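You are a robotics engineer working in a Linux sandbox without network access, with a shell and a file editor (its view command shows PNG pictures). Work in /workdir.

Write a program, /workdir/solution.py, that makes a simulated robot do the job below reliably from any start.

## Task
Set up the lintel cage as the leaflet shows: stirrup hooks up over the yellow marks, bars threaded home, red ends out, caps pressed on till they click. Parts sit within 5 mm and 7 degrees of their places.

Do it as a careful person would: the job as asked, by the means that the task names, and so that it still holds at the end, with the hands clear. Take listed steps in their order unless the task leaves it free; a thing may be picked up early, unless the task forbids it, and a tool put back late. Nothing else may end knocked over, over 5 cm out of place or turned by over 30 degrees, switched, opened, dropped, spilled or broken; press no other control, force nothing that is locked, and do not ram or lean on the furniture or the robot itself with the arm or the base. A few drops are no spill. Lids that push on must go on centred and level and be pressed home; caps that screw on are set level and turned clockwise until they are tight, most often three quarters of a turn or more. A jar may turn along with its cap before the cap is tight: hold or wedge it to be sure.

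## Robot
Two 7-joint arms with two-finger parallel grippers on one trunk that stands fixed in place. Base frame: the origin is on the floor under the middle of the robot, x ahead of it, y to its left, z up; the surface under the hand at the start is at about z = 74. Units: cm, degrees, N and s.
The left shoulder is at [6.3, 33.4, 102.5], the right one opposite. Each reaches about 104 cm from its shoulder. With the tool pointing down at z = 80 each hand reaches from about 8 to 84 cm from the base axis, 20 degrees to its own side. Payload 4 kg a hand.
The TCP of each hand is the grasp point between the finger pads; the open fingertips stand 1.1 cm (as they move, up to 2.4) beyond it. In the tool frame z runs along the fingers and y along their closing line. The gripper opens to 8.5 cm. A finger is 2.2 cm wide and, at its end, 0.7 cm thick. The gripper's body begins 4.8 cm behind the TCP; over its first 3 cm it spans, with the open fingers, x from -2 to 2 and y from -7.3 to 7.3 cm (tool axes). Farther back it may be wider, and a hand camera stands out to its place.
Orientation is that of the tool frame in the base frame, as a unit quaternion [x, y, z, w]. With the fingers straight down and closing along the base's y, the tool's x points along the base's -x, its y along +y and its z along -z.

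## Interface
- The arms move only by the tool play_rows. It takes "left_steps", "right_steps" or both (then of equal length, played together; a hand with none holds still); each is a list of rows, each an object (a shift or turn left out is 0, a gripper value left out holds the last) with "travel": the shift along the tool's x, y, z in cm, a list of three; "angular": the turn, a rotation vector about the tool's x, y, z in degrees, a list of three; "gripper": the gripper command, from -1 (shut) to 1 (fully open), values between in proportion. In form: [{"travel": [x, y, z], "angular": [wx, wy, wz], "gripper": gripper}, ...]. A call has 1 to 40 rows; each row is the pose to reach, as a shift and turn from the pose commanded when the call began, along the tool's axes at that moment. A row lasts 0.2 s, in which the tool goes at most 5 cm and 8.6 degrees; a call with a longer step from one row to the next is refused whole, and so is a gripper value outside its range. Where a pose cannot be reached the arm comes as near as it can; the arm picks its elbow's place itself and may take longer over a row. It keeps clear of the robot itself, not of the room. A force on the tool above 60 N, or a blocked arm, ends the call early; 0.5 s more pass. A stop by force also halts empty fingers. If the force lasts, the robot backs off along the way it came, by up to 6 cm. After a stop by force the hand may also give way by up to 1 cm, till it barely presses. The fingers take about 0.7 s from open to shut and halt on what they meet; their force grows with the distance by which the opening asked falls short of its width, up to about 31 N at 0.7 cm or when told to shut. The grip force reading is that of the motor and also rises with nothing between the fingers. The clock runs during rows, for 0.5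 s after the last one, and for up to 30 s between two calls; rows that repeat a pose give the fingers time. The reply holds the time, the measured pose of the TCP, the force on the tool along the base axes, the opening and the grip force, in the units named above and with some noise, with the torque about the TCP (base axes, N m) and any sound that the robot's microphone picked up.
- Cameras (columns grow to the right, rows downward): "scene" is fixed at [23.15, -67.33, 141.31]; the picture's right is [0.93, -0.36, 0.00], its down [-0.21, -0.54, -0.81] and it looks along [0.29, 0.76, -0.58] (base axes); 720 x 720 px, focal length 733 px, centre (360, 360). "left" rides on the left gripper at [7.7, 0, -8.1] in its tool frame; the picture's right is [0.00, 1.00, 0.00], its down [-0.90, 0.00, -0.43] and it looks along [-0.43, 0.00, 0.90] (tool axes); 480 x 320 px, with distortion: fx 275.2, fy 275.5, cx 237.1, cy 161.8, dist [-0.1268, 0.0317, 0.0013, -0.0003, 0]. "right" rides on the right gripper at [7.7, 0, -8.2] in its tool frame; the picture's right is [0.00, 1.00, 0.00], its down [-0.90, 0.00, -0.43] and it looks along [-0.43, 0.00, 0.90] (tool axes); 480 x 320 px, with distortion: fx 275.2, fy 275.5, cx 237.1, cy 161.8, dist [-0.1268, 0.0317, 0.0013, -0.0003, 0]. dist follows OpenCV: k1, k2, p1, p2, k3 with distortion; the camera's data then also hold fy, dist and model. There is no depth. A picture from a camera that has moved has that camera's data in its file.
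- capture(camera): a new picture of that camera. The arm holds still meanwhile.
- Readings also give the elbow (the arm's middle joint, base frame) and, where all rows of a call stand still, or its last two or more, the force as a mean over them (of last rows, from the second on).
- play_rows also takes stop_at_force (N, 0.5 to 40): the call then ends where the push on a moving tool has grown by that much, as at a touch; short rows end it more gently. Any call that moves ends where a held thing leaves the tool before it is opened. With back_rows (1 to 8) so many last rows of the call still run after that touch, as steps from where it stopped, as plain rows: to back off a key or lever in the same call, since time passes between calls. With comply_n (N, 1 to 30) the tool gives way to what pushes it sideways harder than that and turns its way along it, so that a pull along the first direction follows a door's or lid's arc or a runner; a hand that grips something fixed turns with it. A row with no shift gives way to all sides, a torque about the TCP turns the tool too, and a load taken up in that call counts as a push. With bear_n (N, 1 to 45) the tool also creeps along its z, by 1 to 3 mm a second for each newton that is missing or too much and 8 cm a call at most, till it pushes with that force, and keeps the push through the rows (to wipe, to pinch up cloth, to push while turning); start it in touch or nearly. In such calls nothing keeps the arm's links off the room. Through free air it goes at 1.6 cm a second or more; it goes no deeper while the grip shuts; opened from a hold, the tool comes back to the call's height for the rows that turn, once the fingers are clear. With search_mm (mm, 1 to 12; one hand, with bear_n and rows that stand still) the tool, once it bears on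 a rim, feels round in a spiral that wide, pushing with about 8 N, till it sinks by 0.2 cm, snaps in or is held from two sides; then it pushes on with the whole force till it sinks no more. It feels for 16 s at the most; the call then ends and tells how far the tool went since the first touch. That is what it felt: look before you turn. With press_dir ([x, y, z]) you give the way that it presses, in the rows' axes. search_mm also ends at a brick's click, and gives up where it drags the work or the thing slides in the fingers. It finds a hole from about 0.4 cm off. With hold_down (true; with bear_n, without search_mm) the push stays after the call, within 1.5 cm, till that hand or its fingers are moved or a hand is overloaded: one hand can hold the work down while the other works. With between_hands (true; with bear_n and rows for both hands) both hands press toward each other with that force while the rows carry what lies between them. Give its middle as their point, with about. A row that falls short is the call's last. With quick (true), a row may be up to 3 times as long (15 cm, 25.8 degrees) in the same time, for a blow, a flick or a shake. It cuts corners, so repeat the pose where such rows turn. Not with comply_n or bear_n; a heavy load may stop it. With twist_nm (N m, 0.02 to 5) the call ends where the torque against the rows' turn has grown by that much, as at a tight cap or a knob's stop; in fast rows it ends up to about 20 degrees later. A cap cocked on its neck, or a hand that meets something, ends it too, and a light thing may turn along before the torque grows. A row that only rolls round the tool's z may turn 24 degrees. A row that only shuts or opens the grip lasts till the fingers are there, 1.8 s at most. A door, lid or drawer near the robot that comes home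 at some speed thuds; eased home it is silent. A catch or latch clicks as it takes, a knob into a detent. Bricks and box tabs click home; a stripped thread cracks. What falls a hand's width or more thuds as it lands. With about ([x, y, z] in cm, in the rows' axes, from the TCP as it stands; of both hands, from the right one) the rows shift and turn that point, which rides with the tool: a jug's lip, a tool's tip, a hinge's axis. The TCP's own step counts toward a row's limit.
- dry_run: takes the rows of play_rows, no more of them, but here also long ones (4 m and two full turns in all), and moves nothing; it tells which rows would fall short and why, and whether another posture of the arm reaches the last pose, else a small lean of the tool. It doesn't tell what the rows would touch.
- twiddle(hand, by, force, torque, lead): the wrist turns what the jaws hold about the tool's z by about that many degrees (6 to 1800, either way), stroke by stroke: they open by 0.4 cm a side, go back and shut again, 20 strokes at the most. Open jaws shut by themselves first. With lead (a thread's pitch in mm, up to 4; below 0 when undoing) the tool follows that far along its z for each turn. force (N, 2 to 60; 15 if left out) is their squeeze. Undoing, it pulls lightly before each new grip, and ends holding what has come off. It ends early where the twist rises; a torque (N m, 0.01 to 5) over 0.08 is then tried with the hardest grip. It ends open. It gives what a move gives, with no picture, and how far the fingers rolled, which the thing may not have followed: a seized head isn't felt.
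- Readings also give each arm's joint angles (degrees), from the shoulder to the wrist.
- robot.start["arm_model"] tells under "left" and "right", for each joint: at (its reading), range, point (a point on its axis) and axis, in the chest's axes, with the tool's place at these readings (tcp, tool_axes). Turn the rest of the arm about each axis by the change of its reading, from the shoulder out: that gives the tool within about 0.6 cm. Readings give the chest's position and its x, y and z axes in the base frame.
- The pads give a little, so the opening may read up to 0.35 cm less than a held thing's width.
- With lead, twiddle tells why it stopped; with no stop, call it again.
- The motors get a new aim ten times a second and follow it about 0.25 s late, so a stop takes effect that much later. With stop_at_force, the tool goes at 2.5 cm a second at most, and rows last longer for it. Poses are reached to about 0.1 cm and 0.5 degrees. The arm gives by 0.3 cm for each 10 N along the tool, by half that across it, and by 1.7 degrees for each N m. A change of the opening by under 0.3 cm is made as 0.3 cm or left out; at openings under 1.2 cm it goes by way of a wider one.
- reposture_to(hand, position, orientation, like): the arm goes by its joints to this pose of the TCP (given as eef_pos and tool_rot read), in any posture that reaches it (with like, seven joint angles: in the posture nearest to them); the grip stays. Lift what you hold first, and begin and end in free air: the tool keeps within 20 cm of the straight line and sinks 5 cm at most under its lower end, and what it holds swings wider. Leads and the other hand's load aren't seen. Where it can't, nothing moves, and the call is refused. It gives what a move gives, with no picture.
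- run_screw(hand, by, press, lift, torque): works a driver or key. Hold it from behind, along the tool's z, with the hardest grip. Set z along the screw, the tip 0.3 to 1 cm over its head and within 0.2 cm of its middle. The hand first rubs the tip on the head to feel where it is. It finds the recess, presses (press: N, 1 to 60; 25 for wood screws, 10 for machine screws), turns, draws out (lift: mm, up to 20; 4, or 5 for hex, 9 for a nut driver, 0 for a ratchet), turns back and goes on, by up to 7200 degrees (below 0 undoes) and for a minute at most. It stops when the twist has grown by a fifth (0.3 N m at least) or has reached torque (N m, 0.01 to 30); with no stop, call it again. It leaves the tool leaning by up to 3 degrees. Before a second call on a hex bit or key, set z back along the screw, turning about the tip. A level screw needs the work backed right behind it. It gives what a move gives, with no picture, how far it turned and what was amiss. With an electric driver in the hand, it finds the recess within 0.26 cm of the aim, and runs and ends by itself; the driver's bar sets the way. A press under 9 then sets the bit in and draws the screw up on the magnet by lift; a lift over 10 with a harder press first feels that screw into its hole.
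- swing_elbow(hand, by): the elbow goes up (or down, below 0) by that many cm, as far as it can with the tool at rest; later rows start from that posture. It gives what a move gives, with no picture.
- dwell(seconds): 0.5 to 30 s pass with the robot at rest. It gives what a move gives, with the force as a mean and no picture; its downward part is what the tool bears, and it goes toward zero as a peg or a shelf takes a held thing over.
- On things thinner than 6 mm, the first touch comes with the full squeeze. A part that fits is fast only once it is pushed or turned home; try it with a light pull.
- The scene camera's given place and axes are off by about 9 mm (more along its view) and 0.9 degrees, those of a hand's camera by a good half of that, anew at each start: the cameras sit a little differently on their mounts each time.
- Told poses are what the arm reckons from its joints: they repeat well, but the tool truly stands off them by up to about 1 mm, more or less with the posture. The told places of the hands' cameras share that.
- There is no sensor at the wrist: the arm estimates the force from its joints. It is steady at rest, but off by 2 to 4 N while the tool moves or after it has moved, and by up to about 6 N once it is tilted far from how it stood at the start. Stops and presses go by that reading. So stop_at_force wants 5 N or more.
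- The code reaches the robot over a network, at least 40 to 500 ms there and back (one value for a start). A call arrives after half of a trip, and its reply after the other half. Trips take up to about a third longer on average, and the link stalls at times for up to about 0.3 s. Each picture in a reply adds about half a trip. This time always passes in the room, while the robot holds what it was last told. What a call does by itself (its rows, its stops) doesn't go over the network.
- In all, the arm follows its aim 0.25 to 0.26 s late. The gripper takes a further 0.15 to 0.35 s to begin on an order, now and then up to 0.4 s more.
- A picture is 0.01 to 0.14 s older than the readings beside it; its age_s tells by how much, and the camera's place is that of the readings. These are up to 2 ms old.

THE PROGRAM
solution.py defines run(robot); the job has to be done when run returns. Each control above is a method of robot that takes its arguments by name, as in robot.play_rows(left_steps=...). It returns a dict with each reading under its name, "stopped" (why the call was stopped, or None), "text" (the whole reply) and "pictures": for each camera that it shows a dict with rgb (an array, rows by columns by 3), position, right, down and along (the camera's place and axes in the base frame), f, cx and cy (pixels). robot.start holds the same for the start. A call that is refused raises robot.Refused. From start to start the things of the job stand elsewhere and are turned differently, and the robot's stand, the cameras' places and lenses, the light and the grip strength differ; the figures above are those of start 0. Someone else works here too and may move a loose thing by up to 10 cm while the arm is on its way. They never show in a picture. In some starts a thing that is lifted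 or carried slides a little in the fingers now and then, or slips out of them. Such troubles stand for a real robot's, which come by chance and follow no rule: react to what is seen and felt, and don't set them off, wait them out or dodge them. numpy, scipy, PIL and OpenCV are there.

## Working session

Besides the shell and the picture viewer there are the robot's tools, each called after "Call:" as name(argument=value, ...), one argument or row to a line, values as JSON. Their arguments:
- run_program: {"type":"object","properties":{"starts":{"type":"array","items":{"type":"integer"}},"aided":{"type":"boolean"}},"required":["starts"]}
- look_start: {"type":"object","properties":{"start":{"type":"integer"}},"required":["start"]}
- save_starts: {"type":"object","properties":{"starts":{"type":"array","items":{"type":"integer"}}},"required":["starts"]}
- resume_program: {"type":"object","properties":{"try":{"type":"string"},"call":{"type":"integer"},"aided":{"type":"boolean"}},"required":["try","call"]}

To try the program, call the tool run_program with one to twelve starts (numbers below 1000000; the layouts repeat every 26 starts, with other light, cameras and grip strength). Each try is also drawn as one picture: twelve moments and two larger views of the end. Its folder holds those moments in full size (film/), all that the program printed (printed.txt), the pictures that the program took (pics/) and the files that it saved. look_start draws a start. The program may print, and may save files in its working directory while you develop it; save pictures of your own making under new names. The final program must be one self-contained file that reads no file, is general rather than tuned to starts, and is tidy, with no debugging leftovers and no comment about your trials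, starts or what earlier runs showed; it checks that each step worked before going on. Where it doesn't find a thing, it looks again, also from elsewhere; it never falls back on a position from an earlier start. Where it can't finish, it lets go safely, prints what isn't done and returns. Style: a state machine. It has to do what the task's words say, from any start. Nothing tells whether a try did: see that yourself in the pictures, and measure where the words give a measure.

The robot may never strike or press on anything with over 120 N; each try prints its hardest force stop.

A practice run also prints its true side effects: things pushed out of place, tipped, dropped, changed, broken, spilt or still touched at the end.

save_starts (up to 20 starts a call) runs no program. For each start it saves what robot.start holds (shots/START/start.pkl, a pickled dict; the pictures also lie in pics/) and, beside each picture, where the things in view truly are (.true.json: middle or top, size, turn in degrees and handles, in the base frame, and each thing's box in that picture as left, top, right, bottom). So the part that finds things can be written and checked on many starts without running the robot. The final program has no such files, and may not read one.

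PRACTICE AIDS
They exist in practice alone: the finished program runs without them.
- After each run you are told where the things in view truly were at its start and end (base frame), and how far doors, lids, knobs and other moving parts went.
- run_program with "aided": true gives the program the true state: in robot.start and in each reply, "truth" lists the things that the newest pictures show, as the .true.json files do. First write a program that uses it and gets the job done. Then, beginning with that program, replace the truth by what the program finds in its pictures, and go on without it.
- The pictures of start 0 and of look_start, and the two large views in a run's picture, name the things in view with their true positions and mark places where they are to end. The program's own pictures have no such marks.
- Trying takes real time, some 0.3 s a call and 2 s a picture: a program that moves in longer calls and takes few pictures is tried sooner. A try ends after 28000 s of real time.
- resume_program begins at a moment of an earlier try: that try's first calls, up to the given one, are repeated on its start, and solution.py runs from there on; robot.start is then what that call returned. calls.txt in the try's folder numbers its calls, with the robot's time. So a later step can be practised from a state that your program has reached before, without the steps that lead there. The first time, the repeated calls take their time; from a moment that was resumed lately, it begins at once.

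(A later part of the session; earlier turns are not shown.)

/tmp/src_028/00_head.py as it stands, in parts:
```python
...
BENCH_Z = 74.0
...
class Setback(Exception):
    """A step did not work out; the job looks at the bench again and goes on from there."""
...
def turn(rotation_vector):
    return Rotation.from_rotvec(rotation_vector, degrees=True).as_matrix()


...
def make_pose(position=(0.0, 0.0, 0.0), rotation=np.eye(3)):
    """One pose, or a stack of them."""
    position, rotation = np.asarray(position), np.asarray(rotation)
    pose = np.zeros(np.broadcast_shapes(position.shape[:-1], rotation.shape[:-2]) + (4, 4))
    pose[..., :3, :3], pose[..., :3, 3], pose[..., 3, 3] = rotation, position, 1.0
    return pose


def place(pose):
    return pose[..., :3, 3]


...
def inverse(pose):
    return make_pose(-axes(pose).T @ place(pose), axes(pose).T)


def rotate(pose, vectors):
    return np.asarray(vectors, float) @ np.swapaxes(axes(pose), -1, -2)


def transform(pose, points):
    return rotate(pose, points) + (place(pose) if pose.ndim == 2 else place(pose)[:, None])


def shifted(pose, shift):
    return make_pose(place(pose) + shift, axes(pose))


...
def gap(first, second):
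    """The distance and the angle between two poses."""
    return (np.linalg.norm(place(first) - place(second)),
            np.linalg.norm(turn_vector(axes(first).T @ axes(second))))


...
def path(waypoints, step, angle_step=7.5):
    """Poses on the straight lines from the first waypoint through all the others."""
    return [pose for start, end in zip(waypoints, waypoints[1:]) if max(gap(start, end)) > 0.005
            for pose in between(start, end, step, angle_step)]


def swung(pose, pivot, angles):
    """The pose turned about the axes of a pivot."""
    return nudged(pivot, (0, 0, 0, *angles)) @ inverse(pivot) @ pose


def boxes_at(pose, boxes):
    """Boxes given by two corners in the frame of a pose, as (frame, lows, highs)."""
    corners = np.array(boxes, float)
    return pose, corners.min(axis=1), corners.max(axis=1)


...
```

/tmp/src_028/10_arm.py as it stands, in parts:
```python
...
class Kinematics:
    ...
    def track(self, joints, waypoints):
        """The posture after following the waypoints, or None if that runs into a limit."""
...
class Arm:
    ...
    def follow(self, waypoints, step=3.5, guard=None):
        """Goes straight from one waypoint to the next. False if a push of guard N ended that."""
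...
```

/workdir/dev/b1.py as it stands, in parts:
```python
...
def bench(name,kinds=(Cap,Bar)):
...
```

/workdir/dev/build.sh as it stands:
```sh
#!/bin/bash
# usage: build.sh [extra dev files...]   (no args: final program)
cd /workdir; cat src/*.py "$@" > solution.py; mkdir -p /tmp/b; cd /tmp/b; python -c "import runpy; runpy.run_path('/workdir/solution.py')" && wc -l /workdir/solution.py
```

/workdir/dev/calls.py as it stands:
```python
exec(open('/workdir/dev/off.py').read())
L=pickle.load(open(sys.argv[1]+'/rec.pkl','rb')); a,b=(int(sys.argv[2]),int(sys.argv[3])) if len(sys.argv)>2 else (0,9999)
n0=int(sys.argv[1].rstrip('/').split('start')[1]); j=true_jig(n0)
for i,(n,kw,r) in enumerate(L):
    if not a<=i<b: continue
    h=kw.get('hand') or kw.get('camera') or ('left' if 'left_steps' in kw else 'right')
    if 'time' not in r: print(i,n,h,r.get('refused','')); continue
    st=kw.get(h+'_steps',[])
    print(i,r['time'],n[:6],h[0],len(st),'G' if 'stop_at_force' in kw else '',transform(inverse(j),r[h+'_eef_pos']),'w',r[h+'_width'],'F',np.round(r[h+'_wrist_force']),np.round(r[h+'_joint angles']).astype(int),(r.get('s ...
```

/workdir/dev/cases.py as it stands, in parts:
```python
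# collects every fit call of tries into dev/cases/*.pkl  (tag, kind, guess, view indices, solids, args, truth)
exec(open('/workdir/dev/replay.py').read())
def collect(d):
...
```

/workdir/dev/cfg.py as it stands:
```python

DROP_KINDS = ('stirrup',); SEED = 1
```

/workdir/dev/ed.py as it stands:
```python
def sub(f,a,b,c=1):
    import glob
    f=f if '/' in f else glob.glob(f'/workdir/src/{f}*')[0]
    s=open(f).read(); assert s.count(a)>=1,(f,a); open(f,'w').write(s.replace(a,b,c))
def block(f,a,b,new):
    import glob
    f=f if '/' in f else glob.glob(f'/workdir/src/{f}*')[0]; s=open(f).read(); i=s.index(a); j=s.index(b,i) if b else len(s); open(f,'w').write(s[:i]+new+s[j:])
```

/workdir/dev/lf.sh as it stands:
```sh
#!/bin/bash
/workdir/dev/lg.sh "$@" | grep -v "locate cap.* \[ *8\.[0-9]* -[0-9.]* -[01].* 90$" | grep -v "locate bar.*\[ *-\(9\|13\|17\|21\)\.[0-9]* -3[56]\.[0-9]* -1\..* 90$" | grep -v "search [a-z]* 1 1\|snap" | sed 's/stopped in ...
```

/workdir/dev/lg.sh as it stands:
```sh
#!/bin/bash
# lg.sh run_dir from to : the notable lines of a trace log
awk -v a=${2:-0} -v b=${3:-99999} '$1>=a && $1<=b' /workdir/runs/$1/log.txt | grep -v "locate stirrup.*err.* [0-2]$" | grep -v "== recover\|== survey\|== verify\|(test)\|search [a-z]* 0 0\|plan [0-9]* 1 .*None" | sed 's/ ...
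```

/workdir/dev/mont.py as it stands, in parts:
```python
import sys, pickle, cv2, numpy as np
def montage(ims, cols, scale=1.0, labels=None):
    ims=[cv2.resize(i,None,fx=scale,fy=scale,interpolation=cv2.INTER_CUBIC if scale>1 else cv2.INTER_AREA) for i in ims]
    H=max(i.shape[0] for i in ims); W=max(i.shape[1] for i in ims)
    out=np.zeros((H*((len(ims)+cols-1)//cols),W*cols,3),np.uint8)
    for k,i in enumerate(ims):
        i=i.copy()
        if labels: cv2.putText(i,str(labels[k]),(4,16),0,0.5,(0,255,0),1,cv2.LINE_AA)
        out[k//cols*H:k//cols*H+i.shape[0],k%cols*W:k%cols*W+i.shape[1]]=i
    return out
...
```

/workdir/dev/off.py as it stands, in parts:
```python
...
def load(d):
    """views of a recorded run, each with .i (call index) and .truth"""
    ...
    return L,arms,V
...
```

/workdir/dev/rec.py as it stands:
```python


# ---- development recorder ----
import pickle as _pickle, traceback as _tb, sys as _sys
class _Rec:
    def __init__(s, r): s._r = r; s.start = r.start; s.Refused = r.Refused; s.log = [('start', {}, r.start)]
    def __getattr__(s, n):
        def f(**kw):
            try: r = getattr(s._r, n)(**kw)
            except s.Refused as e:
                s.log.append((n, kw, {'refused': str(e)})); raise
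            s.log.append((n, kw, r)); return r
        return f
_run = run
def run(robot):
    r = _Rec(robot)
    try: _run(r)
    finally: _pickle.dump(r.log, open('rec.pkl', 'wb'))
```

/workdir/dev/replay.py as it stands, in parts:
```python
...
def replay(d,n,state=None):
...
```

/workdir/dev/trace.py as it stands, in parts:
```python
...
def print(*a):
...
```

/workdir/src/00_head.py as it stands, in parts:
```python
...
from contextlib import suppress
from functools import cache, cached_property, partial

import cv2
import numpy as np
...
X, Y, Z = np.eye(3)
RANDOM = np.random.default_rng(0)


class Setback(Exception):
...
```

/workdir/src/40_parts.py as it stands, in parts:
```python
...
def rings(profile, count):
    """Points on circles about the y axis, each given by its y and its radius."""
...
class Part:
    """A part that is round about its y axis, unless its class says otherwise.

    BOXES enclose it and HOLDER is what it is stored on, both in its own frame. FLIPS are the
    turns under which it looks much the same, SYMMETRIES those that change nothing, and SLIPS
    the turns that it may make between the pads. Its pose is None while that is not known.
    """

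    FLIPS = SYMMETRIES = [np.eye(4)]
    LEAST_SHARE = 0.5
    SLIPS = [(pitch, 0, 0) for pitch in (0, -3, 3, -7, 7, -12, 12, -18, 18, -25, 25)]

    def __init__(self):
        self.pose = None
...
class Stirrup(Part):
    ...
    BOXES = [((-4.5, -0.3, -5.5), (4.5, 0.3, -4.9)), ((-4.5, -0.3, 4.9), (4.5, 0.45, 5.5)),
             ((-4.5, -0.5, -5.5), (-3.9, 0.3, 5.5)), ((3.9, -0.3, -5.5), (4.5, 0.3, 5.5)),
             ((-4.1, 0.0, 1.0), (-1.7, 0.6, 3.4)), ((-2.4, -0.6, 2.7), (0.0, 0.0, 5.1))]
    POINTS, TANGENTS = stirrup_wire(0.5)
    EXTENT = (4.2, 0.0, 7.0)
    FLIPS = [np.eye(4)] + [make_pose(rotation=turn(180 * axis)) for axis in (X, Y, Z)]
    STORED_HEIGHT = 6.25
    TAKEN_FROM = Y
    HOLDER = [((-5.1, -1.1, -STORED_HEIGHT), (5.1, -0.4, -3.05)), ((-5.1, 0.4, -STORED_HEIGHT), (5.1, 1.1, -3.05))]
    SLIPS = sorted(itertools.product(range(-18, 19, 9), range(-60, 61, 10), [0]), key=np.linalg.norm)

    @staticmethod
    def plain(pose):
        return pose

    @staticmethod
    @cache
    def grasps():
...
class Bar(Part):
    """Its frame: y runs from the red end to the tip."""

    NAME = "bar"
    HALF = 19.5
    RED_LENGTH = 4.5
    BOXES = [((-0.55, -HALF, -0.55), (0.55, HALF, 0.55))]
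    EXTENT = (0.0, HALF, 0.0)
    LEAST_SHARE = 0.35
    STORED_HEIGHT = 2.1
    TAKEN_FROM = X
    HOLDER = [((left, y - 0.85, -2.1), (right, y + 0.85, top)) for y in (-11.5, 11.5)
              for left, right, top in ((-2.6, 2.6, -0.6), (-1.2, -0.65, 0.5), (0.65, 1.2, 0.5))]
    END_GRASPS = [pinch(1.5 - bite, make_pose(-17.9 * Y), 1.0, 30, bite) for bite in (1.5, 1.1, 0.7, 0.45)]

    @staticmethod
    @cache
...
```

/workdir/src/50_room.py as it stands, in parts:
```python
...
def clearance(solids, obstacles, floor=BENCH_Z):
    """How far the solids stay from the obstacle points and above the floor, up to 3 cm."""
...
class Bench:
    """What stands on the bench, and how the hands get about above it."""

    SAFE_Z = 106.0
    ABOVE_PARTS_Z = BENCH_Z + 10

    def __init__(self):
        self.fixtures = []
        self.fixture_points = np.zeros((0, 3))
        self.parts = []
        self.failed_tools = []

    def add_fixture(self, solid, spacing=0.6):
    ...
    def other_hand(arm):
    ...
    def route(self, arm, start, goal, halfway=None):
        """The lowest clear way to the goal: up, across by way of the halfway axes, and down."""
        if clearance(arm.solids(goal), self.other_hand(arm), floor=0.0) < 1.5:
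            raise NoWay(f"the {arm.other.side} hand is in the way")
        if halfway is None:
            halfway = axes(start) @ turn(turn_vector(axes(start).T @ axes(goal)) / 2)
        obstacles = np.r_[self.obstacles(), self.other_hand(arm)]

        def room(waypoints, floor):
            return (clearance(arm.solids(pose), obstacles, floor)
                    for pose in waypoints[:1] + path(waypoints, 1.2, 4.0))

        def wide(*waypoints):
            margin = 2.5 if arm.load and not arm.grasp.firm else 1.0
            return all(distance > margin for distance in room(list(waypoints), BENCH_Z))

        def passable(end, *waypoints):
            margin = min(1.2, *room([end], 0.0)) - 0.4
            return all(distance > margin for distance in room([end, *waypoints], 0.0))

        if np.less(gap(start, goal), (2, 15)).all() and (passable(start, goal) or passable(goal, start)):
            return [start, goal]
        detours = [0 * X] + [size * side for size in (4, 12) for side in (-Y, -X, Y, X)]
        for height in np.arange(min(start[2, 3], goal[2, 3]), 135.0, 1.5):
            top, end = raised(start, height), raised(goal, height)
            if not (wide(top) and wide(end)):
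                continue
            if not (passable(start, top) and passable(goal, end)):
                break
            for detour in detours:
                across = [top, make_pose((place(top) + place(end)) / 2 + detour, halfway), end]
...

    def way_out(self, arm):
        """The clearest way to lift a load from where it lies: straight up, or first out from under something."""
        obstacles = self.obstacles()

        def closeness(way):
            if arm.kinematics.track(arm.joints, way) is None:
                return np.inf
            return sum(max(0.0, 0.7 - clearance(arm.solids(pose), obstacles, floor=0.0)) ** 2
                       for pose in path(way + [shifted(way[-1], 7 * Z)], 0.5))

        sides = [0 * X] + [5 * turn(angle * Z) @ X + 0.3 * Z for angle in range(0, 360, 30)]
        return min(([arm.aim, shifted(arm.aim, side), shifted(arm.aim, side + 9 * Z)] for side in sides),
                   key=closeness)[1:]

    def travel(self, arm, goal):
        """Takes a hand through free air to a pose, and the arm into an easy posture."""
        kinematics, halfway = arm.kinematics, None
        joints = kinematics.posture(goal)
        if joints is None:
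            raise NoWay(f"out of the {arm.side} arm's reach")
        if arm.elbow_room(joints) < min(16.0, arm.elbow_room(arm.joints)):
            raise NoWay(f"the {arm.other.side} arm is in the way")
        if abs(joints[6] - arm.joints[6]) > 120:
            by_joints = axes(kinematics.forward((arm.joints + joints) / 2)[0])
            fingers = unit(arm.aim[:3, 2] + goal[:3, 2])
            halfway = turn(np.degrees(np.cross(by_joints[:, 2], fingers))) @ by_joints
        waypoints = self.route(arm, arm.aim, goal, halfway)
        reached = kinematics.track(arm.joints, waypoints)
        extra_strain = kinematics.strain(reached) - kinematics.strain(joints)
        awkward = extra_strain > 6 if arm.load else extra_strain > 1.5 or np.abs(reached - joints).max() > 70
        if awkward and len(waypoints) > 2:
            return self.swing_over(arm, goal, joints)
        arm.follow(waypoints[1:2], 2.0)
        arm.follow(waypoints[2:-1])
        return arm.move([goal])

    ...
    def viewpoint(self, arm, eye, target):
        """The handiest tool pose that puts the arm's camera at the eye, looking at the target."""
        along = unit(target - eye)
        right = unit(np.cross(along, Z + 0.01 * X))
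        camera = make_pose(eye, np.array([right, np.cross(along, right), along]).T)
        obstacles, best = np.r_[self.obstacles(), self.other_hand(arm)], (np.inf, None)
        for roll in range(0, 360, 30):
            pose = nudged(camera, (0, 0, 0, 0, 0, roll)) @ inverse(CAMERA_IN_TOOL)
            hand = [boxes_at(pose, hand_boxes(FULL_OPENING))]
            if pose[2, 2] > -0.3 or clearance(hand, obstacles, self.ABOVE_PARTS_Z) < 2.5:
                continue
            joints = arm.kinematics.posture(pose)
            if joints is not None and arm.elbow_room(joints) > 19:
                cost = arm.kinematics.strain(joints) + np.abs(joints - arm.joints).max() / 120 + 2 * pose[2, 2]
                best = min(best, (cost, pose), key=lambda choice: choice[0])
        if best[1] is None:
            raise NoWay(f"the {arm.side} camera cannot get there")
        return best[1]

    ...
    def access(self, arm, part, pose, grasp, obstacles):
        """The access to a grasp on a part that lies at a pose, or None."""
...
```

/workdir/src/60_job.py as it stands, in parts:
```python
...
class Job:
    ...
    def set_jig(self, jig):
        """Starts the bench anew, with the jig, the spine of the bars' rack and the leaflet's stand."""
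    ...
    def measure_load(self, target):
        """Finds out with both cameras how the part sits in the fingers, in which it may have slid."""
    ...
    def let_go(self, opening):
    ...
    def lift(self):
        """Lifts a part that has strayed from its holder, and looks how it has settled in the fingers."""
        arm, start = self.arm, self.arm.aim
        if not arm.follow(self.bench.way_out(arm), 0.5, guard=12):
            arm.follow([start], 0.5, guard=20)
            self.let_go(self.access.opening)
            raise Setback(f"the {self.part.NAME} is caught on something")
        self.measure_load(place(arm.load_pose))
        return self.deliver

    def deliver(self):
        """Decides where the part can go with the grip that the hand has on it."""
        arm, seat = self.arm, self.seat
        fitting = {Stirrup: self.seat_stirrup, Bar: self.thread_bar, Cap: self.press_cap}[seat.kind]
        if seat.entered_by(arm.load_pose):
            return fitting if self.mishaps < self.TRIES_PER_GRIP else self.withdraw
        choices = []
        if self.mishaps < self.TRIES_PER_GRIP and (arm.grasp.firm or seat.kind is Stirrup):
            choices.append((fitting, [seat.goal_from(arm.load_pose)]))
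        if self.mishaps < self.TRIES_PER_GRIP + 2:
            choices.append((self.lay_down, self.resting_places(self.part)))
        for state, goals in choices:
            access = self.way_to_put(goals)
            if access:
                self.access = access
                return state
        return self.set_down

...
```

```bash
cd /workdir && python - <<'EOF'
exec(open('dev/ed.py').read())
sub('40','''    HOLDER = [((-5.1, -1.1, -STORED_HEIGHT), (5.1, -0.4, -3.05)), ((-5.1, 0.4, -STORED_HEIGHT), (5.1, 1.1, -3.05))]
''','''    HOLDER = [((-2.6, -2.5, -STORED_HEIGHT), (2.6, 2.5, -5.55)),
              ((-5.1, -1.1, -5.5), (5.1, -0.4, -3.05)), ((-5.1, 0.4, -5.5), (5.1, 1.1, -3.05))]
''')
sub('40','''    BOXES = [((-0.55, -HALF, -0.55), (0.55, HALF, 0.55))]
''','''    BOXES = [((-0.55, -HALF, -0.55), (0.55, HALF, 0.55))]
    POINTS = np.linspace(-HALF * Y, HALF * Y, 60)
''')
sub('40','''    EXTENT = (0.0, HALF, 0.0)
    STEM =''','''    POINTS = rings([(-1.1, 1.4), (0.3, 0.5), (1.5, 0.5)], 10)
    EXTENT = (0.0, HALF, 0.0)
    STEM =''')
sub('40','''    BOXES enclose it and HOLDER is what it is stored on, both in its own frame. FLIPS are the
    turns under which it looks much the same, SYMMETRIES those that change nothing, and SLIPS
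    the turns that it may make between the pads. Its pose is None while that is not known.''',
'''    In its own frame, BOXES enclose it, POINTS lie inside it and HOLDER is what it is stored on.
    FLIPS are the turns under which it looks much the same, SYMMETRIES those that change nothing,
    and SLIPS those that it may make between the pads. Its pose is None while that is not known.''')
block('50','    def way_out(self, arm):','    def travel(','''    def ways_out(self, arm):
        """A few ways to lift a load from where it lies, each to another side, the clearest first.

        The load may be tipped up on its lowest point and slid out from under something before it rises.
        """
        solids, obstacles = self.solids(), self.obstacles()
        core = transform(inverse(arm.grasp.tool), arm.load.POINTS)
        foot = min(transform(arm.aim, core), key=lambda point: point[2])

        def snag(pose):
            points = transform(pose, core)
            rooms = (clearance(solids, points, floor=0.0), points[:, 2].min() - BENCH_Z,
                     clearance(arm.solids(pose)[:1], obstacles))
            return (np.maximum(0.0, 0.4 - np.array(rooms)) ** 2).sum()

        def rated(bearing, tilt, distance):
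            pivot = make_pose(foot, turn(bearing * Z))
            tipped = swung(arm.aim, pivot, (0, -tilt, 0))
            slid = shifted(tipped, distance * (pivot[:3, 0] + 0.04 * Z))
            way = [arm.aim, tipped, slid, shifted(slid, 9 * Z)]
            if arm.kinematics.track(arm.joints, way) is None:
                return np.inf, way[1:]
            return sum(map(snag, path(way + [shifted(slid, 16 * Z)], 0.5, 3.0))) + tilt / 100 + distance / 20, way[1:]

        moves = [(0, 2.0), (0, 5.0), (15, 1.5), (30, 2.5)]
        choices = [rated(0, 0, 0.0)] + [min((rated(bearing, *move) for move in moves), key=cost_of)
                                        for bearing in range(0, 360, 30)]
        return [way for _, way in sorted(choices, key=cost_of)[:4]]

''')
block('60','        arm, start = self.arm, self.arm.aim\n        if not arm.follow(self.bench.way_out','    def deliver(','''        arm, start = self.arm, self.arm.aim
        for way in self.bench.ways_out(arm):
            if arm.follow(way, 0.5, guard=12):
                self.measure_load(place(arm.load_pose))
                return self.deliver
            arm.follow([start], 0.5, guard=20)
        self.let_go(self.access.opening)
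        raise Setback(f"the {self.part.NAME} is caught on something")

''')
sub('00','from functools import cache, cached_property, partial\n','from functools import cache, cached_property, partial\nfrom operator import itemgetter\n')
sub('00','RANDOM = np.random.default_rng(0)\n','RANDOM = np.random.default_rng(0)\nBY_RATING = itemgetter(0)\n')
import re,glob
for f in glob.glob('src/*.py'):
    s=open(f).read(); t=re.sub(r'key=lambda (\w+): \1\[0\]','key=BY_RATING',s).replace('key=cost_of','key=BY_RATING'); open(f,'w').write(t)
EOF
grep -n "BY_RATING" src/*.py | cut -c1-150; cat dev/replay.py; grep -n "lift\|way_out" dev/trace.py; sed -n 135,142p runs/028_start16/calls.txt;  sed -n 264,270p runs/028_start8/calls.txt
```

```text
src/00_head.py:49:BY_RATING = itemgetter(0)
src/50_room.py:142:        choices = [rated(0, 0, 0.0)] + [min((rated(bearing, *move) for move in moves), key=BY_RATING)
src/50_room.py:144:        return [way for _, way in sorted(choices, key=BY_RATING)[:4]]
src/50_room.py:204:                best = min(best, (cost, pose), key=BY_RATING)
src/50_room.py:232:        for _, tool in sorted(choices, key=BY_RATING):
src/60_job.py:164:        _, share, pose = max(fits, key=BY_RATING)
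# replay(dir, n): runs that try's own program on its recorded replies up to call n; gives (namespace, job)
exec(open('/workdir/dev/off.py').read())
class Stop(BaseException): pass
def replay(d,n,state=None):
    d=os.path.abspath(d); L=pickle.load(open(d+'/rec.pkl','rb')); cwd=os.getcwd(); os.makedirs('/tmp/b',exist_ok=True); os.chdir('/tmp/b')
    class R:
        class Refused(Exception): pass
        start=L[0][2]; log=[L[0]]
        def __getattr__(s,name):
            def f(**kw):
                i=len(s.log)
                if i>n: raise Stop
                assert L[i][0]==name,(i,name,L[i][0]); s.log.append(L[i])
                if 'refused' in L[i][2]: raise s.Refused(L[i][2]['refused'])
                return L[i][2]
            return f
    ns={}; exec(compile(open(d+'/solution.py').read(),d+'/solution.py','exec'),ns); job=ns['Job'](R()); ns['VIEWS']=V=[]
    ns['_wrap'](ns['Arm'],'look',lambda s,r,b: (setattr(r,'i',len(R.log)-1),V.append(r),[x.__dict__.pop(k,None) for x in V[:-8] for k in('streaks','layers','balanced')]))
    ns['print']=lambda *a:None
    def halt(s):
        if len(R.log)>n: raise Stop
    if state: ns['_wrap'](ns['Job'],state,before=halt)
    try: job.run()
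    except Stop: pass
    os.chdir(cwd)
    for o in [job,job.bench,job.left,job.right,job.left.kinematics,job.right.kinematics,*job.seats,*job.bench.parts,*V]: o.__class__=globals()[type(o).__name__]
    for s in job.seats: s.kind=globals()[s.kind.__name__]
    job.holders={globals()[k.__name__]:v for k,v in job.holders.items()}
    return job,V,L
def worst(solids,P):
    out=[]
    for k,(f,lo,hi) in enumerate(solids):
        l=(P-place(f))@axes(f); o=np.maximum(lo[:,None]-l,l-hi[:,None]).max(2); b,i=np.unravel_index(o.argmin(),o.shape); out.append((round(o.min(),2),k,int(b),P[i]))
    return min(out,key=lambda t:t[0])
31:for _s in 'find_jig measure_jig survey pick lift withdraw set_down lay_down seat_stirrup thread_bar press_cap verify recover finish'.split():
135 333.0 s play_rows
136 335.9 s play_rows
137 337.5 s play_rows
138 339.8 s play_rows
139 341.2 s play_rows
140 342.6 s play_rows
141 344.0 s play_rows
142 345.3 s dwell
264 632.0 s play_rows
265 635.0 s play_rows
266 636.6 s play_rows
267 638.7 s play_rows
268 639.6 s play_rows
269 641.2 s play_rows
270 642.5 s play_rows
```

```bash
cd /workdir && cat dev/off.py | head -20; cat > dev/q6.py <<'EOF'
exec(open('/workdir/dev/replay.py').read())
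import time
job,V,L=replay(sys.argv[1],int(sys.argv[2]),'lift')
parts=job.bench.parts; job.set_jig(job.jig); job.bench.parts=parts
for k,hs in job.holders.items():
    for h in hs: job.bench.add_fixture(boxes_at(h,k.HOLDER))
t=time.time()
import builtins
def sorted(x,**k):
    r=builtins.sorted(x,**k)
    for c,w in r[:13]: print(round(c,2),'tilt',round(gap(job.arm.aim,w[0])[1]),'slide',rotate(inverse(job.jig),place(w[1])-place(w[0])).round(1))
    return r
job.bench.ways_out(job.arm); print(time.time()-t)
EOF
(python dev/q6.py runs/028_start16 137 > /tmp/a.txt 2>&1 &) ; python dev/q6.py runs/028_start8 266; cat /tmp/a.txt
```

```text
# offline helpers: loads src/*.py into this namespace
import glob, pickle, json, time, sys, os
sys.path.insert(0,'/workdir/dev')
from mont import montage
for _f in sorted(glob.glob('/workdir/src/*.py')): exec(compile(open(_f).read(),_f,'exec'))
np.set_printoptions(suppress=True, precision=2, linewidth=190)
REF = np.array([[40.0,30.7],[40,25.7],[40,20.7],[40,15.7],[39.9,10.7],[35.9,-18.1],[39.8,-18.1],[43.8,-18.2],[47.9,-18.2],[65.9,-11.2],[65.9,-19],[65.8,-26.8],[65.8,-34.6]])
def layout(n):
    th={}
    for c in ['scene','left','right']:
        for t in json.load(open(f'/workdir/shots/{n%26}/pics/000_{c}.true.json'))['things']: th[(t['name'],tuple(t['centre']))]=t
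    return [t for nm in ['lintel stirrup','red-ended bar','mushroom cap'] for k,t in th.items() if k[0]==nm]
def true_jig(n):
    P=np.array([t['centre'][:2] for t in layout(n)]); a=REF-REF.mean(0); b=P-P.mean(0)
    th=np.degrees(np.arctan2((a[:,0]*b[:,1]-a[:,1]*b[:,0]).sum(),(a*b).sum()))
    return make_pose(np.r_[P.mean(0)+turn(th*Z)[:2,:2]@([57.48,17.72]-REF.mean(0)),77.5],turn((th-.17)*Z))
TRACE=lambda *a:None
def diff(a,b):
    d=inverse(a)@b; return np.r_[place(d),turn_vector(axes(d))]
class FakeRobot:
1.64 tilt 0 slide [0. 0. 0.]
1.77 tilt 15 slide [1.5 0.1 0.1]
2.2 tilt 0 slide [-0.2  2.   0.1]
3.07 tilt 15 slide [ 1.4 -0.6  0.1]
4.13 tilt 15 slide [ 0.8 -1.2  0.1]
4.56 tilt 0 slide [0.9 1.8 0.1]
5.52 tilt 0 slide [-1.1  1.6  0.1]
6.22 tilt 0 slide [-2.2 -4.5  0.2]
6.54 tilt 15 slide [ 0.1 -1.5  0.1]
6.76 tilt 0 slide [-2.  -0.2  0.1]
6.89 tilt 0 slide [-1.6 -1.1  0.1]
7.45 tilt 0 slide [-1.8  0.9  0.1]
12.61 tilt 15 slide [1.2 0.8 0.1]
4.321356534957886
1.71 tilt 0 slide [-0.2  5.   0.2]
1.92 tilt 0 slide [0. 0. 0.]
2.29 tilt 0 slide [ 0.1 -2.   0.1]
2.48 tilt 0 slide [-0.9 -1.8  0.1]
2.54 tilt 0 slide [-1.7 -1.1  0.1]
2.65 tilt 0 slide [-2.  -0.1  0.1]
2.95 tilt 0 slide [-2.7  4.2  0.2]
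3.49 tilt 0 slide [-1.8  0.9  0.1]
5.13 tilt 0 slide [0.9 1.8 0.1]
9.92 tilt 15 slide [1.3 0.8 0.1]
12.63 tilt 0 slide [ 1.1 -1.7  0.1]
23.56 tilt 15 slide [1.5 0.1 0.1]
40.62 tilt 0 slide [ 1.8 -0.9  0.1]
2.556487798690796
```

```bash
cd /workdir && cat > dev/q6.py <<'EOF'
exec(open('/workdir/dev/replay.py').read())
f='/tmp/q6_'+sys.argv[1][-7:]+sys.argv[2]
job,V,L=replay(sys.argv[1],int(sys.argv[2]),'lift')
parts=job.bench.parts; job.set_jig(job.jig); job.bench.parts=parts
for k,hs in job.holders.items():
    for h in hs: job.bench.add_fixture(boxes_at(h,k.HOLDER))
arm=job.arm; self=job.bench; J=inverse(job.jig)
solids, obstacles = self.solids(), self.obstacles()
core = transform(inverse(arm.grasp.tool), arm.load.POINTS)
foot = min(transform(arm.aim, core), key=lambda point: point[2])
print('foot',transform(J,foot),[transform(J,place(h)) for h in job.holders[Stirrup]])
print(transform(J@arm.load_pose,[(-4.2,0,-5.2),(4.2,0,-5.2),(4.2,0,5.2),(-4.2,0,5.2)]), transform(J,place(arm.aim)))
for bearing,tilt,distance in eval(sys.argv[3]):
    pivot = make_pose(foot, turn(bearing * Z))
    tipped = swung(arm.aim, pivot, (0, -tilt, 0))
    slid = shifted(tipped, distance * (pivot[:3, 0] + 0.04 * Z))
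    way = [arm.aim, tipped, slid, shifted(slid, 9 * Z)]
    R=[]
    for pose in [arm.aim]+path(way,0.5,3):
        points = transform(pose, core)
        R.append((clearance(solids, points, floor=0.0), points[:, 2].min() - BENCH_Z,clearance(arm.solids(pose)[:1], obstacles)))
    print(bearing,tilt,distance); print(np.array(R).T.round(1))
EOF
(python dev/q6.py runs/028_start16 137 "[(0,0,0),(90,0,5)]" > /tmp/a.txt 2>&1 &) ; python dev/q6.py runs/028_start8 266 "[(0,0,0),(0,15,1.5),(0,30,2.5),(0,15,1)]"; cat /tmp/a.txt
```

```text
foot [-12.64   1.79  -3.18] [array([-17.48,  -7.11,   2.74]), array([-17.51,   7.98,   2.74]), array([-17.5 ,  -2.08,   2.74]), array([-17.49,   2.84,   2.74]), array([-17.47,  12.92,   2.75])]
[[ -5.61   3.06   1.46]
 [-12.58   3.28  -3.23]
 [-12.96  -7.11  -3.16]
 [ -6.    -7.33   1.53]] [-10.73  -8.26   0.63]
0 0 0
[[ 0.2 -0.1 -0.2 -0.2 -0.2 -0.2  0.1  0.5  0.6  0.8  1.1  1.2  1.2  1.3  1.3  1.3  1.3  1.3  1.3]
 [ 0.3  0.8  1.3  1.8  2.3  2.8  3.3  3.8  4.3  4.8  5.3  5.8  6.3  6.8  7.3  7.8  8.3  8.8  9.3]
 [ 0.2  0.4  0.4  0.4  0.4  0.4  0.4  0.5  0.4  0.4  0.4  0.4  0.6  1.   1.3  1.7  1.7  1.7  1.7]]
0 15 1.5
[[ 0.2  0.2  0.2  0.2  0.2  0.2  0.2  0.2  0.4  0.6  0.5  0.5  0.5  0.5  0.5  0.5  0.7  0.9  1.   1.2  1.2  1.2  1.2  1.2  1.3  1.3  1.3  1.3  1.3]
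 [ 0.3  0.3  0.3  0.2  0.2  0.2  0.2  0.2  0.2  0.2  0.2  0.7  1.2  1.7  2.2  2.7  3.2  3.7  4.2  4.7  5.2  5.7  6.2  6.7  7.2  7.7  8.2  8.7  9.2]
 [ 0.2  0.3  0.2  0.1  0.  -0.1 -0.2  0.1  0.3  0.7  0.9  0.9  0.9  0.9  1.1  1.2  1.2  1.2  1.3  1.3  1.2  1.4  1.5  1.4  1.4  1.5  1.5  1.6  1.5]]
0 30 2.5
[[ 0.2  0.2  0.2  0.2  0.2  0.2  0.2  0.1  0.1  0.1  0.1  0.1  0.3  0.5  0.8  1.2  1.4  1.   1.2  1.2  1.2  1.2  1.3  1.5  1.7  1.8  1.9  2.   2.   2.   2.   2.   2.   2.1  2.1  2.3]
 [ 0.3  0.3  0.2  0.2  0.1  0.   0.  -0.  -0.  -0.1 -0.1 -0.  -0.  -0.   0.   0.   0.   0.1  0.6  1.1  1.6  2.1  2.6  3.1  3.6  4.1  4.6  5.1  5.6  6.1  6.6  7.1  7.6  8.1  8.6  9.1]
 [ 0.2  0.2  0.2  0.1 -0.1 -0.2 -0.2 -0.2 -0.2 -0.2 -0.3 -0.2 -0.1 -0.2  0.1  0.4  0.4  0.4  0.7  0.8  1.   1.2  1.5  1.8  1.9  1.9  1.8  1.7  1.7  1.8  1.9  1.9  1.8  1.7  1.7  1.8]]
0 15 1
[[ 0.2  0.2  0.2  0.2  0.2  0.2  0.2  0.2  0.4  0.5  0.5  0.5  0.5  0.5  0.5  0.5  0.5  1.   1.5  1.7  1.7  1.7  1.7  1.7  1.7  1.7  1.7  1.8]
 [ 0.3  0.3  0.3  0.2  0.2  0.2  0.2  0.2  0.2  0.2  0.7  1.2  1.7  2.2  2.7  3.2  3.7  4.2  4.7  5.2  5.7  6.2  6.7  7.2  7.7  8.2  8.7  9.2]
 [ 0.2  0.3  0.2  0.1  0.  -0.1 -0.2  0.1  0.3  0.6  0.7  0.8  1.1  1.3  1.5  1.5  1.5  1.5  1.5  1.6  1.5  1.8  1.9  1.9  1.9  1.8  1.8  1.8]]
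foot [-13.58  19.97  -3.26] [array([-17.5 ,  -7.12,   2.69]), array([-17.48,   7.91,   2.7 ]), array([-17.49,  -2.14,   2.69]), array([-17.5 ,   2.86,   2.69]), array([-17.46,  12.88,   2.7 ])]
[[ -6.38  10.81   0.9 ]
 [-13.82  11.    -3.  ]
 [-13.42  21.39  -3.25]
 [ -5.98  21.2    0.64]] [-11.13  22.83  -0.38]
0 0 0
[[ 0.2 -0.2 -0.2 -0.2 -0.2 -0.2  0.2  0.7  0.8  0.8  0.8  0.8  0.8  0.8  0.8  0.8  0.8  0.8  0.8]
 [ 0.3  0.8  1.3  1.8  2.3  2.8  3.3  3.8  4.3  4.8  5.3  5.8  6.3  6.8  7.3  7.8  8.3  8.8  9.3]
 [ 0.5  1.   1.5  2.   2.5  3.   3.   3.   3.   3.   3.   3.   3.   3.   3.   3.   3.   3.   3. ]]
90 0 5
[[ 0.2  0.1 -0.1 -0.1  0.1 -0.1 -0.3  0.2  0.5  0.5  0.6  0.6  0.9  1.1  1.3  1.3  1.3  1.3  1.3  1.3  1.3  1.3  1.3  1.3  1.3  1.3  1.3  1.3  1.3  1.3]
 [ 0.3  0.3  0.3  0.3  0.4  0.4  0.4  0.4  0.4  0.5  0.5  0.5  1.   1.5  2.   2.5  3.   3.5  4.   4.5  5.   5.5  6.   6.5  7.   7.5  8.   8.5  9.   9.5]
 [ 0.5  0.5  0.5  0.5  0.6  0.6  0.6  0.6  0.6  0.6  0.7  0.7  1.2  1.7  2.2  2.7  3.   3.   3.   3.   3.   3.   3.   3.   3.   3.   3.   3.   3.   3. ]]
```

```bash
cd /workdir && python - <<'EOF'
exec(open('dev/ed.py').read())
sub('50','np.maximum(0.0, 0.4 - np.array(rooms))','np.maximum(0.0, 0.15 - np.array(rooms))')
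sub('50','''            return sum(map(snag, path(way + [shifted(slid, 16 * Z)], 0.5, 3.0))) + tilt / 100 + distance / 20, way[1:]

        moves = [(0, 2.0), (0, 5.0), (15, 1.5), (30, 2.5)]
''','''            poses = path(way + [shifted(slid, 16 * Z)], 0.5, 3.0)
            return sum(map(snag, poses)) + len(poses) / 200, way[1:]

        moves = [(0, 2.0), (0, 5.0), (12, 0.8), (20, 1.7)]
''')
sub('50','for size in (4, 12) for side in (-Y, -X, Y, X)]','for size in (4, 12) for side in (-Y, Y, X, -X)]')
EOF
cat > dev/exp.py <<'EOF'

def experiment(job):
    parts = job.bench.parts; job.set_jig(job.jig); job.bench.parts = parts
    for k, hs in job.holders.items():
        for h in hs: job.bench.add_fixture(boxes_at(h, k.HOLDER))
    seat = job.seat; job.seats = job.seats[:job.seats.index(seat) + 1]
    job.find_jig = job.lift; job.run()
EOF
python dev/snap.py runs/028_start8 266 lift && dev/build.sh dev/trace.py dev/exp.py dev/snap_data.py dev/rec.py
```

```text
2047 /workdir/solution.py
```

Call:
resume_program(
  try="028_start8",
  call=266,
  aided=true,
)

```text
start 8: the program ran to its end; ended at 1371 s after 270 calls; force stops 0; side effects: none; picture: runs/029_start8/film.png
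truly, at the start (base frame, cm): lintel stirrup middle [45.7, 40.9, 80.3], turned -94.0 degrees; lintel stirrup middle [45.3, 35.9, 80.3], turned -94.0 degrees; lintel stirrup middle [45.0, 30.9, 80.3], turned -94.0 degrees; lintel stirrup middle [44.6, 25.9, 80.3], turned -94.0 degrees; lintel stirrup middle [44.2, 20.9, 80.3], turned -94.0 degrees; red-ended bar middle [38.1, -7.6, 76.1], turned 176.0 degrees; red-ended bar middle [41.9, -7.9, 76.1], turned -4.0 degrees; red-ended bar middle [45.9, -8.2, 76.1], turned -4.0 degrees; red-ended bar middle [50.0, -8.5, 76.1], turned 176.0 degrees; mushroom cap middle [68.4, -2.9, 76.4], turned 171.0 degrees; mushroom cap middle [67.8, -10.6, 76.4], turned 171.0 degrees; mushroom cap middle [67.2, -18.4, 76.4], turned 171.0 degrees; mushroom cap middle [66.6, -26.2, 76.4], turned 171.0 degrees
truly, at the end (base frame, cm): lintel stirrup middle [63.1, 37.7, 83.0], turned -94.0 degrees; lintel stirrup middle [61.7, 21.1, 83.0], turned 86.0 degrees; lintel stirrup middle [62.5, 32.2, 83.0], turned 86.0 degrees; lintel stirrup middle [62.2, 26.5, 83.0], turned -94.0 degrees; lintel stirrup middle [44.8, 30.8, 80.3], turned 86.0 degrees; red-ended bar middle [38.0, -7.6, 76.1], turned 176.0 degrees; red-ended bar middle [41.9, -7.9, 76.1], turned -5.0 degrees; red-ended bar middle [45.9, -8.2, 76.1], turned -4.0 degrees; red-ended bar middle [50.0, -8.5, 76.1], turned 176.0 degrees; mushroom cap middle [68.4, -2.9, 76.4], turned 171.0 degrees; mushroom cap middle [67.8, -10.6, 76.4], turned 171.0 degrees; mushroom cap middle [67.2, -18.4, 76.4], turned 171.0 degrees; mushroom cap middle [66.6, -26.2, 76.4], turned 171.0 degrees
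12 lift: the stirrup is caught on something
89 survey: stopped in row 10 (left hand): the arm was blocked (hand on something outside)
126 lift: the stirrup is caught on something
192 lay_down: the left arm cannot change its posture
192 lay_down: the left arm cannot change its posture
270 The cage is set up.
```

```bash
cd /workdir && dev/lf.sh 029_start8 0 9999 | grep -v "plan" | cut -c1-125 | head -70; python dev/calls.py runs/029_start8 0 12;  python dev/calls.py runs/029_start8 82 92
```

```text
0 == lift stirrup 2
1 ! stopped in row 7 (left hand): the force on the tool changed None F [ 1. -1.4 0.9]
3 ! stopped in row 3 (left hand): the force on the tool changed None F [2.6 0. 0.8]
5 ! stopped in row 3 (left hand): the force on the tool changed None F [ 4. -0.1 1.1]
7 ! stopped in row 5 (left hand): the force on the tool changed None F [ 4.4 -0.6 3.6]
8 let go [ -8.93 -1.93 -0.4 48.93 95.23 -100.12] F [ 4.74 -0.34 7.4 ] err [ 0.38 -0.04 0.01] 90
12 PRINT lift: the stirrup is caught on something
28 locate stirrup [0.72] [-23.49 -21.16 -1.84 81.36 -46.47 -20.82] err [-0.13 -0.01 -0.12] 92
28 locate stirrup [0.73] [ -9.41 -1.99 -0.89 32.93 107.21 -106.78] err [-0.11 0.01 -0.08] 90
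28 == pick stirrup 2
32 locate stirrup [0.85] [ -9.46 -1.93 -0.79 32.73 107.3 -106.95] err [-0.15 0.06 0.02] 90
35 == lift stirrup 2
36 ! stopped in row 3 (left hand): the force on the tool changed None F [ 2.6 -2.4 -0.5]
42 load [0.73] 1 change [-0.2 -0.39 0.15 -0.75 2.42 6.07] err [-0.13 -0.13 0.07] 87
42 == set_down stirrup 2
48 let go [ -14.03 26.97 -2.28 40.24 110.07 -115.92] F [ 2.22 -0.13 0.6 ] err [ 0.66 -0.2 0.42] 90
65 locate stirrup [0.72] [ -14.76 27.3 -3.13 2.21 124.33 -125.21] err [ 0.04 0.04 -0.14] 90
65 == pick stirrup 2
69 locate stirrup [0.78] [ -14.84 27.4 -3.06 3. 124.34 -124.66] err [-0.04 0.13 -0.07] 90
72 == lift stirrup 2
76 load [0.92] 1 change [ 0.06 -0.01 -0.03 -0.05 0.12 -1.72] err [-0.09 0.17 -0.1 ] 90
76 == lay_down stirrup 2
83 load [0.81] 1 change [-0.03 -0.06 0.1 0.66 -0.62 -0.6 ] err [-0.09 0.03 -0.05] 0
85 let go [-17.47 7.97 2.8 0.13 0.2 179.81] F [0.07 0.31 3.3 ] err [-0.06 -0.03 0.01] 1
89 ! stopped in row 10 (left hand): the arm was blocked (hand on None F [ 1.1 -3.5 3.3]
89 PRINT survey: stopped in row 10 (left hand): the arm was blocked (hand on something outside)
106 locate stirrup [0.76] [-23.45 -21.17 -1.81 81.82 -45.99 -21.71] err [-0.09 -0.02 -0.09] 92
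106 locate stirrup [0.74] [-13.05 3.01 0.85 62.5 -79.89 109.7 ] err [-0.03 -0.02 -0.05] 82
106 == pick stirrup 2
111 locate stirrup [0.66] [-12.9 3.03 0.82 62.66 -79.9 109.87] err [ 0.11 -0. -0.07] 82
114 == lift stirrup 2
115 ! stopped in row 3 (left hand): the force on the tool changed None F [ 3.2 0.3 -2.5]
117 ! stopped in row 8 (left hand): the force on the tool changed None F [ 2.7 1. -3. ]
119 ! stopped in row 4 (left hand): the force on the tool changed None F [ 0.8 -1.6 0.2]
121 ! stopped in row 4 (left hand): the force on the tool changed None F [ 3.5 -1.9 -1.9]
122 let go [-13.08 3.08 0.66 60.77 -77.96 111.41] F [ 2.69 -0.99 -0.9 ] err [ 0.03 0.06 -0.23] 81
126 PRINT lift: the stirrup is caught on something
142 locate stirrup [0.76] [-23.46 -21.21 -1.87 81.64 -45.48 -22.55] err [-0.1 -0.06 -0.15] 92
142 locate stirrup [0.68] [-13.16 3.01 0.86 60.77 -81.53 110.35] err [-0.05 -0.01 0.06] 82
142 == pick stirrup 2
145 locate stirrup [0.8] [-13.12 3.06 0.82 60.8 -81.16 110.06] err [-0.01 0.04 0.03] 82
148 == lift stirrup 2
149 ! stopped in row 3 (left hand): the force on the tool changed None F [ 2.5 0.8 -2.3]
151 ! stopped in row 5 (left hand): the force on the tool changed None F [2.9 0.1 0.2]
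156 load [0.78] 1 change [-0.04 0.07 0. 0.1 0.21 -0.12] err [-0.06 -0. -0.07] 73
156 == lay_down stirrup 2
163 load [0.88] 1 change [ 0.07 -0.07 0.05 -0.1 0.06 -0.29] err [-0.05 -0.01 0.01] 0
165 let go [-17.44 12.97 2.81 -0.08 0.09 179.71] F [-0.44 0.47 2. ] err [-0.04 0.06 0.01] 0
182 locate stirrup [0.75] [-23.44 -21.18 -1.89 81.01 -46.79 -21.25] err [-0.08 -0.04 -0.16] 92
182 == pick stirrup 2
186 locate stirrup [0.83] [-23.38 -21.15 -1.76 80.52 -46.47 -21.51] err [-0.02 0. -0.04] 92
189 == lift stirrup 2
192 load [0.89] 1 change [-0.05 -0.04 -0.02 -0.37 0.19 -0.47] err [ 0.05 0.05 -0.02] 91
192 == lay_down stirrup 2
192 PRINT lay_down: the left arm cannot change its posture
192 == lay_down stirrup 2
192 PRINT lay_down: the left arm cannot change its posture
192 == lay_down stirrup 2
192 PRINT lay_down: the left arm cannot change its posture
192 == lay_down stirrup 2
192 PRINT lay_down: the left arm cannot change its posture
192 == lay_down stirrup 2
192 PRINT lay_down: the left arm cannot change its posture
192 == set_down stirrup 2
198 let go [ -7.88 26.82 -1.38 52.43 -91.26 -63.15] F [ 1.66 -1.98 7.9 ] err [-0.03 -0.08 0.31] 93
215 locate stirrup [0.75] [ -7.83 26.68 -3.15 61.85 -75.89 -80.31] err [ 0.01 -0.02 -0.16] 88
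215 == pick stirrup 2
218 locate stirrup [0.82] [ -7.82 26.6 -3.2 61.04 -75.72 -80.54] err [ 0.02 -0.1 -0.21] 88
221 == lift stirrup 2
226 load [0.86] 1 change [ 0.04 0.18 -0.01 0.37 0.35 0.32] err [-0.01 -0.05 -0.04] 88
0 636.6 start r 0  [-16.05 -49.85  32.01] w 8.5 F [ 1.  1. -2.] [  26    9   11   87   -2   84 -105]  
1 642.9 play_r l 22 G [-10.91  -8.18   0.69] w 0.59 F [ 1. -1.  1.] [ 45  45  12 106  39  38 100] stopped in row 7 (left hand): the force on the too 
2 643.9 play_r l 1 G [-10.78  -8.17   0.68] w 0.59 F [2. 0. 1.] [ 45  46  12 106  39  38 100]  
3 645.3 play_r l 18 G [-10.8   -8.17   0.67] w 0.59 F [3. 0. 1.] [ 45  45  12 106  39  38 100] stopped in row 3 (left hand): the force on the too 
4 646.3 play_r l 1 G [-10.8   -8.17   0.68] w 0.59 F [ 3. -0.  1.] [ 45  45  12 106  39  38 100]  
5 647.7 play_r l 23 G [-10.95  -8.04   0.75] w 0.62 F [ 4. -0.  1.] [ 50  44  18 112  45  29  92] stopped in row 3 (left hand): the force on the too 
6 648.7 play_r l 1 G [-10.95  -8.04   0.75] w 0.62 F [5. 0. 2.] [ 50  44  18 112  45  29  91]  
7 650.4 play_r l 23 G [-10.94  -8.01   0.77] w 0.59 F [ 4. -1.  4.] [ 49  44  18 113  46  28  91] stopped in row 5 (left hand): the force on the too 
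8 651.3 play_r l 1 G [-10.93  -8.03   0.72] w 0.62 F [ 5. -1.  7.] [ 49  44  18 112  45  28  91]  
9 653.3 play_r l 1  [-10.94  -8.03   0.71] w 2.81 F [ 2. -1.  2.] [ 49  44  17 112  45  29  91]  
10 654.7 play_r l 3  [-12.69 -10.13   4.77] w 2.81 F [ 2. -1.  0.] [ 51  38  14 112  42  36  93]  
11 655.9 dwell r 0  [-16.05 -49.85  32.02] w 8.5 F [ 0. -2. -1.] [  26    9   11   87   -2   84 -105]  
82 capture right 
83 capture left 
84 867.2 play_r l 1  [-13.4   10.43   7.58] w 0.59 F [-1.  0.  1.] [-52  64 -29  82 -26  78 137]  
85 869.8 play_r l 9 G [-13.38  10.47   3.06] w 0.59 F [0. 0. 3.] [-52  70 -28  81 -24  76 139]  
86 871.3 play_r l 1  [-13.38  10.47   3.05] w 2.18 F [-0.  0.  3.] [-52  70 -28  81 -24  76 139]  
87 872.7 play_r l 3  [-13.56  15.02   5.17] w 2.18 F [-2. -0.  3.] [-54  69 -28  74 -23  84 137]  
88 876.6 play_r r 12  [-16.05 -49.82  32.08] w 8.5 F [-0. -0. -2.] [  22    9    6   87   -1   84 -106]  
89 879.5 play_r l 16  [-18.88   9.61  11.74] w 2.18 F [ 1. -4.  3.] [-30  33 -28  99   9  64 132] stopped in row 10 (left hand): the arm was blocked 
90 880.7 dwell r 0  [-16.08 -49.87  32.09] w 8.5 F [ 0. -2. -2.] [  22    9    6   87   -1   84 -106]  
91 881.7 play_r r 1  [-16.08 -49.87  32.09] w 8.5 F [ 0. -2. -2.] [  22    9    6   87   -1   84 -106]  
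```

```bash
cd /workdir && python - <<'EOF'
exec(open('dev/ed.py').read())
sub('60','arm.follow(way, 0.5, guard=12)','arm.follow(way, 0.5, guard=15)')
sub('50','ABOVE_PARTS_Z = BENCH_Z + 10','ABOVE_PARTS_Z = BENCH_Z + 11')
sub('50','clearance(hand, obstacles, self.ABOVE_PARTS_Z) < 2.5','clearance(hand, obstacles, self.ABOVE_PARTS_Z) < 1.5')
sub('50','''        obstacles = np.r_[self.obstacles(), self.other_hand(arm)]

        def room(waypoints''','''        obstacles = np.r_[self.obstacles(), self.other_hand(arm)]
        known = [part.pose is not None or part in (arm.load, arm.other.load) for part in self.parts]
        free_from = BENCH_Z if known and all(known) else self.ABOVE_PARTS_Z

        def room(waypoints''')
sub('50','room(list(waypoints), BENCH_Z))','room(list(waypoints), free_from))')
EOF
echo "
DROP_KINDS = ('stirrup',); SEED = 2" > dev/cfg.py; dev/build.sh dev/trace.py dev/rec.py; cat dev/sum.py; df -h /workdir | tail -1; du -sh runs
```

```text
2033 /workdir/solution.py
# sum.py run_prefix : statistics out of the trace logs
import sys,glob,re,numpy as np,collections
np.set_printoptions(suppress=True, precision=2, linewidth=190)
S=collections.defaultdict(list); F=[]
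for d in sorted(sum((glob.glob(f'/workdir/runs/{p}*') for p in sys.argv[1:]),[])):
    st=None; f=[]
    for l in open(d+'/log.txt'):
        w=l.split(); A=[np.array(x.replace(',',' ').split(),float) for x in re.findall(r'\[([-\d\s.,e]*)\]',l)] if w[1] in('locate','load','!','cal') else None
        if w[1]=='==': st=w[2]; kind=[k for k in('stirrup','bar','cap','None') if k in w[3:]][0]
        if w[1]=='locate': S[st,w[2]].append((A[0].max(),d[-11:],w[0],*(A[3] if len(A)>3 else [0,0,0])))
        if w[1]=='load': S['load',kind].append((A[0].max(),d[-11:],w[0],*(A[2] if len(A)>2 else [0,0,0])))
        if w[1]=='!' and 'snap' in l: f.append(round(np.linalg.norm(A[-1])))
        if w[1]=='spot': f.append(w[2])
        if w[1]=='cal' and len(A[2])>1: f.append((len(A[2]),float(A[2].min())))
    print(d[14:],f,'laydowns',open(d+'/log.txt').read().count('== lay_down'))
for k,v in sorted(S.items()):
    v.sort(); E=np.array([x[3:] for x in v]); print(k,len(v),'median',v[len(v)//2][0],'low',[(float(x[0]),*x[1:3]) for x in v[:3]],'err90',np.percentile(np.abs(E),90,axis=0))
/dev/vda        252G  7.5G   74G  10% /
6.0G	runs
```

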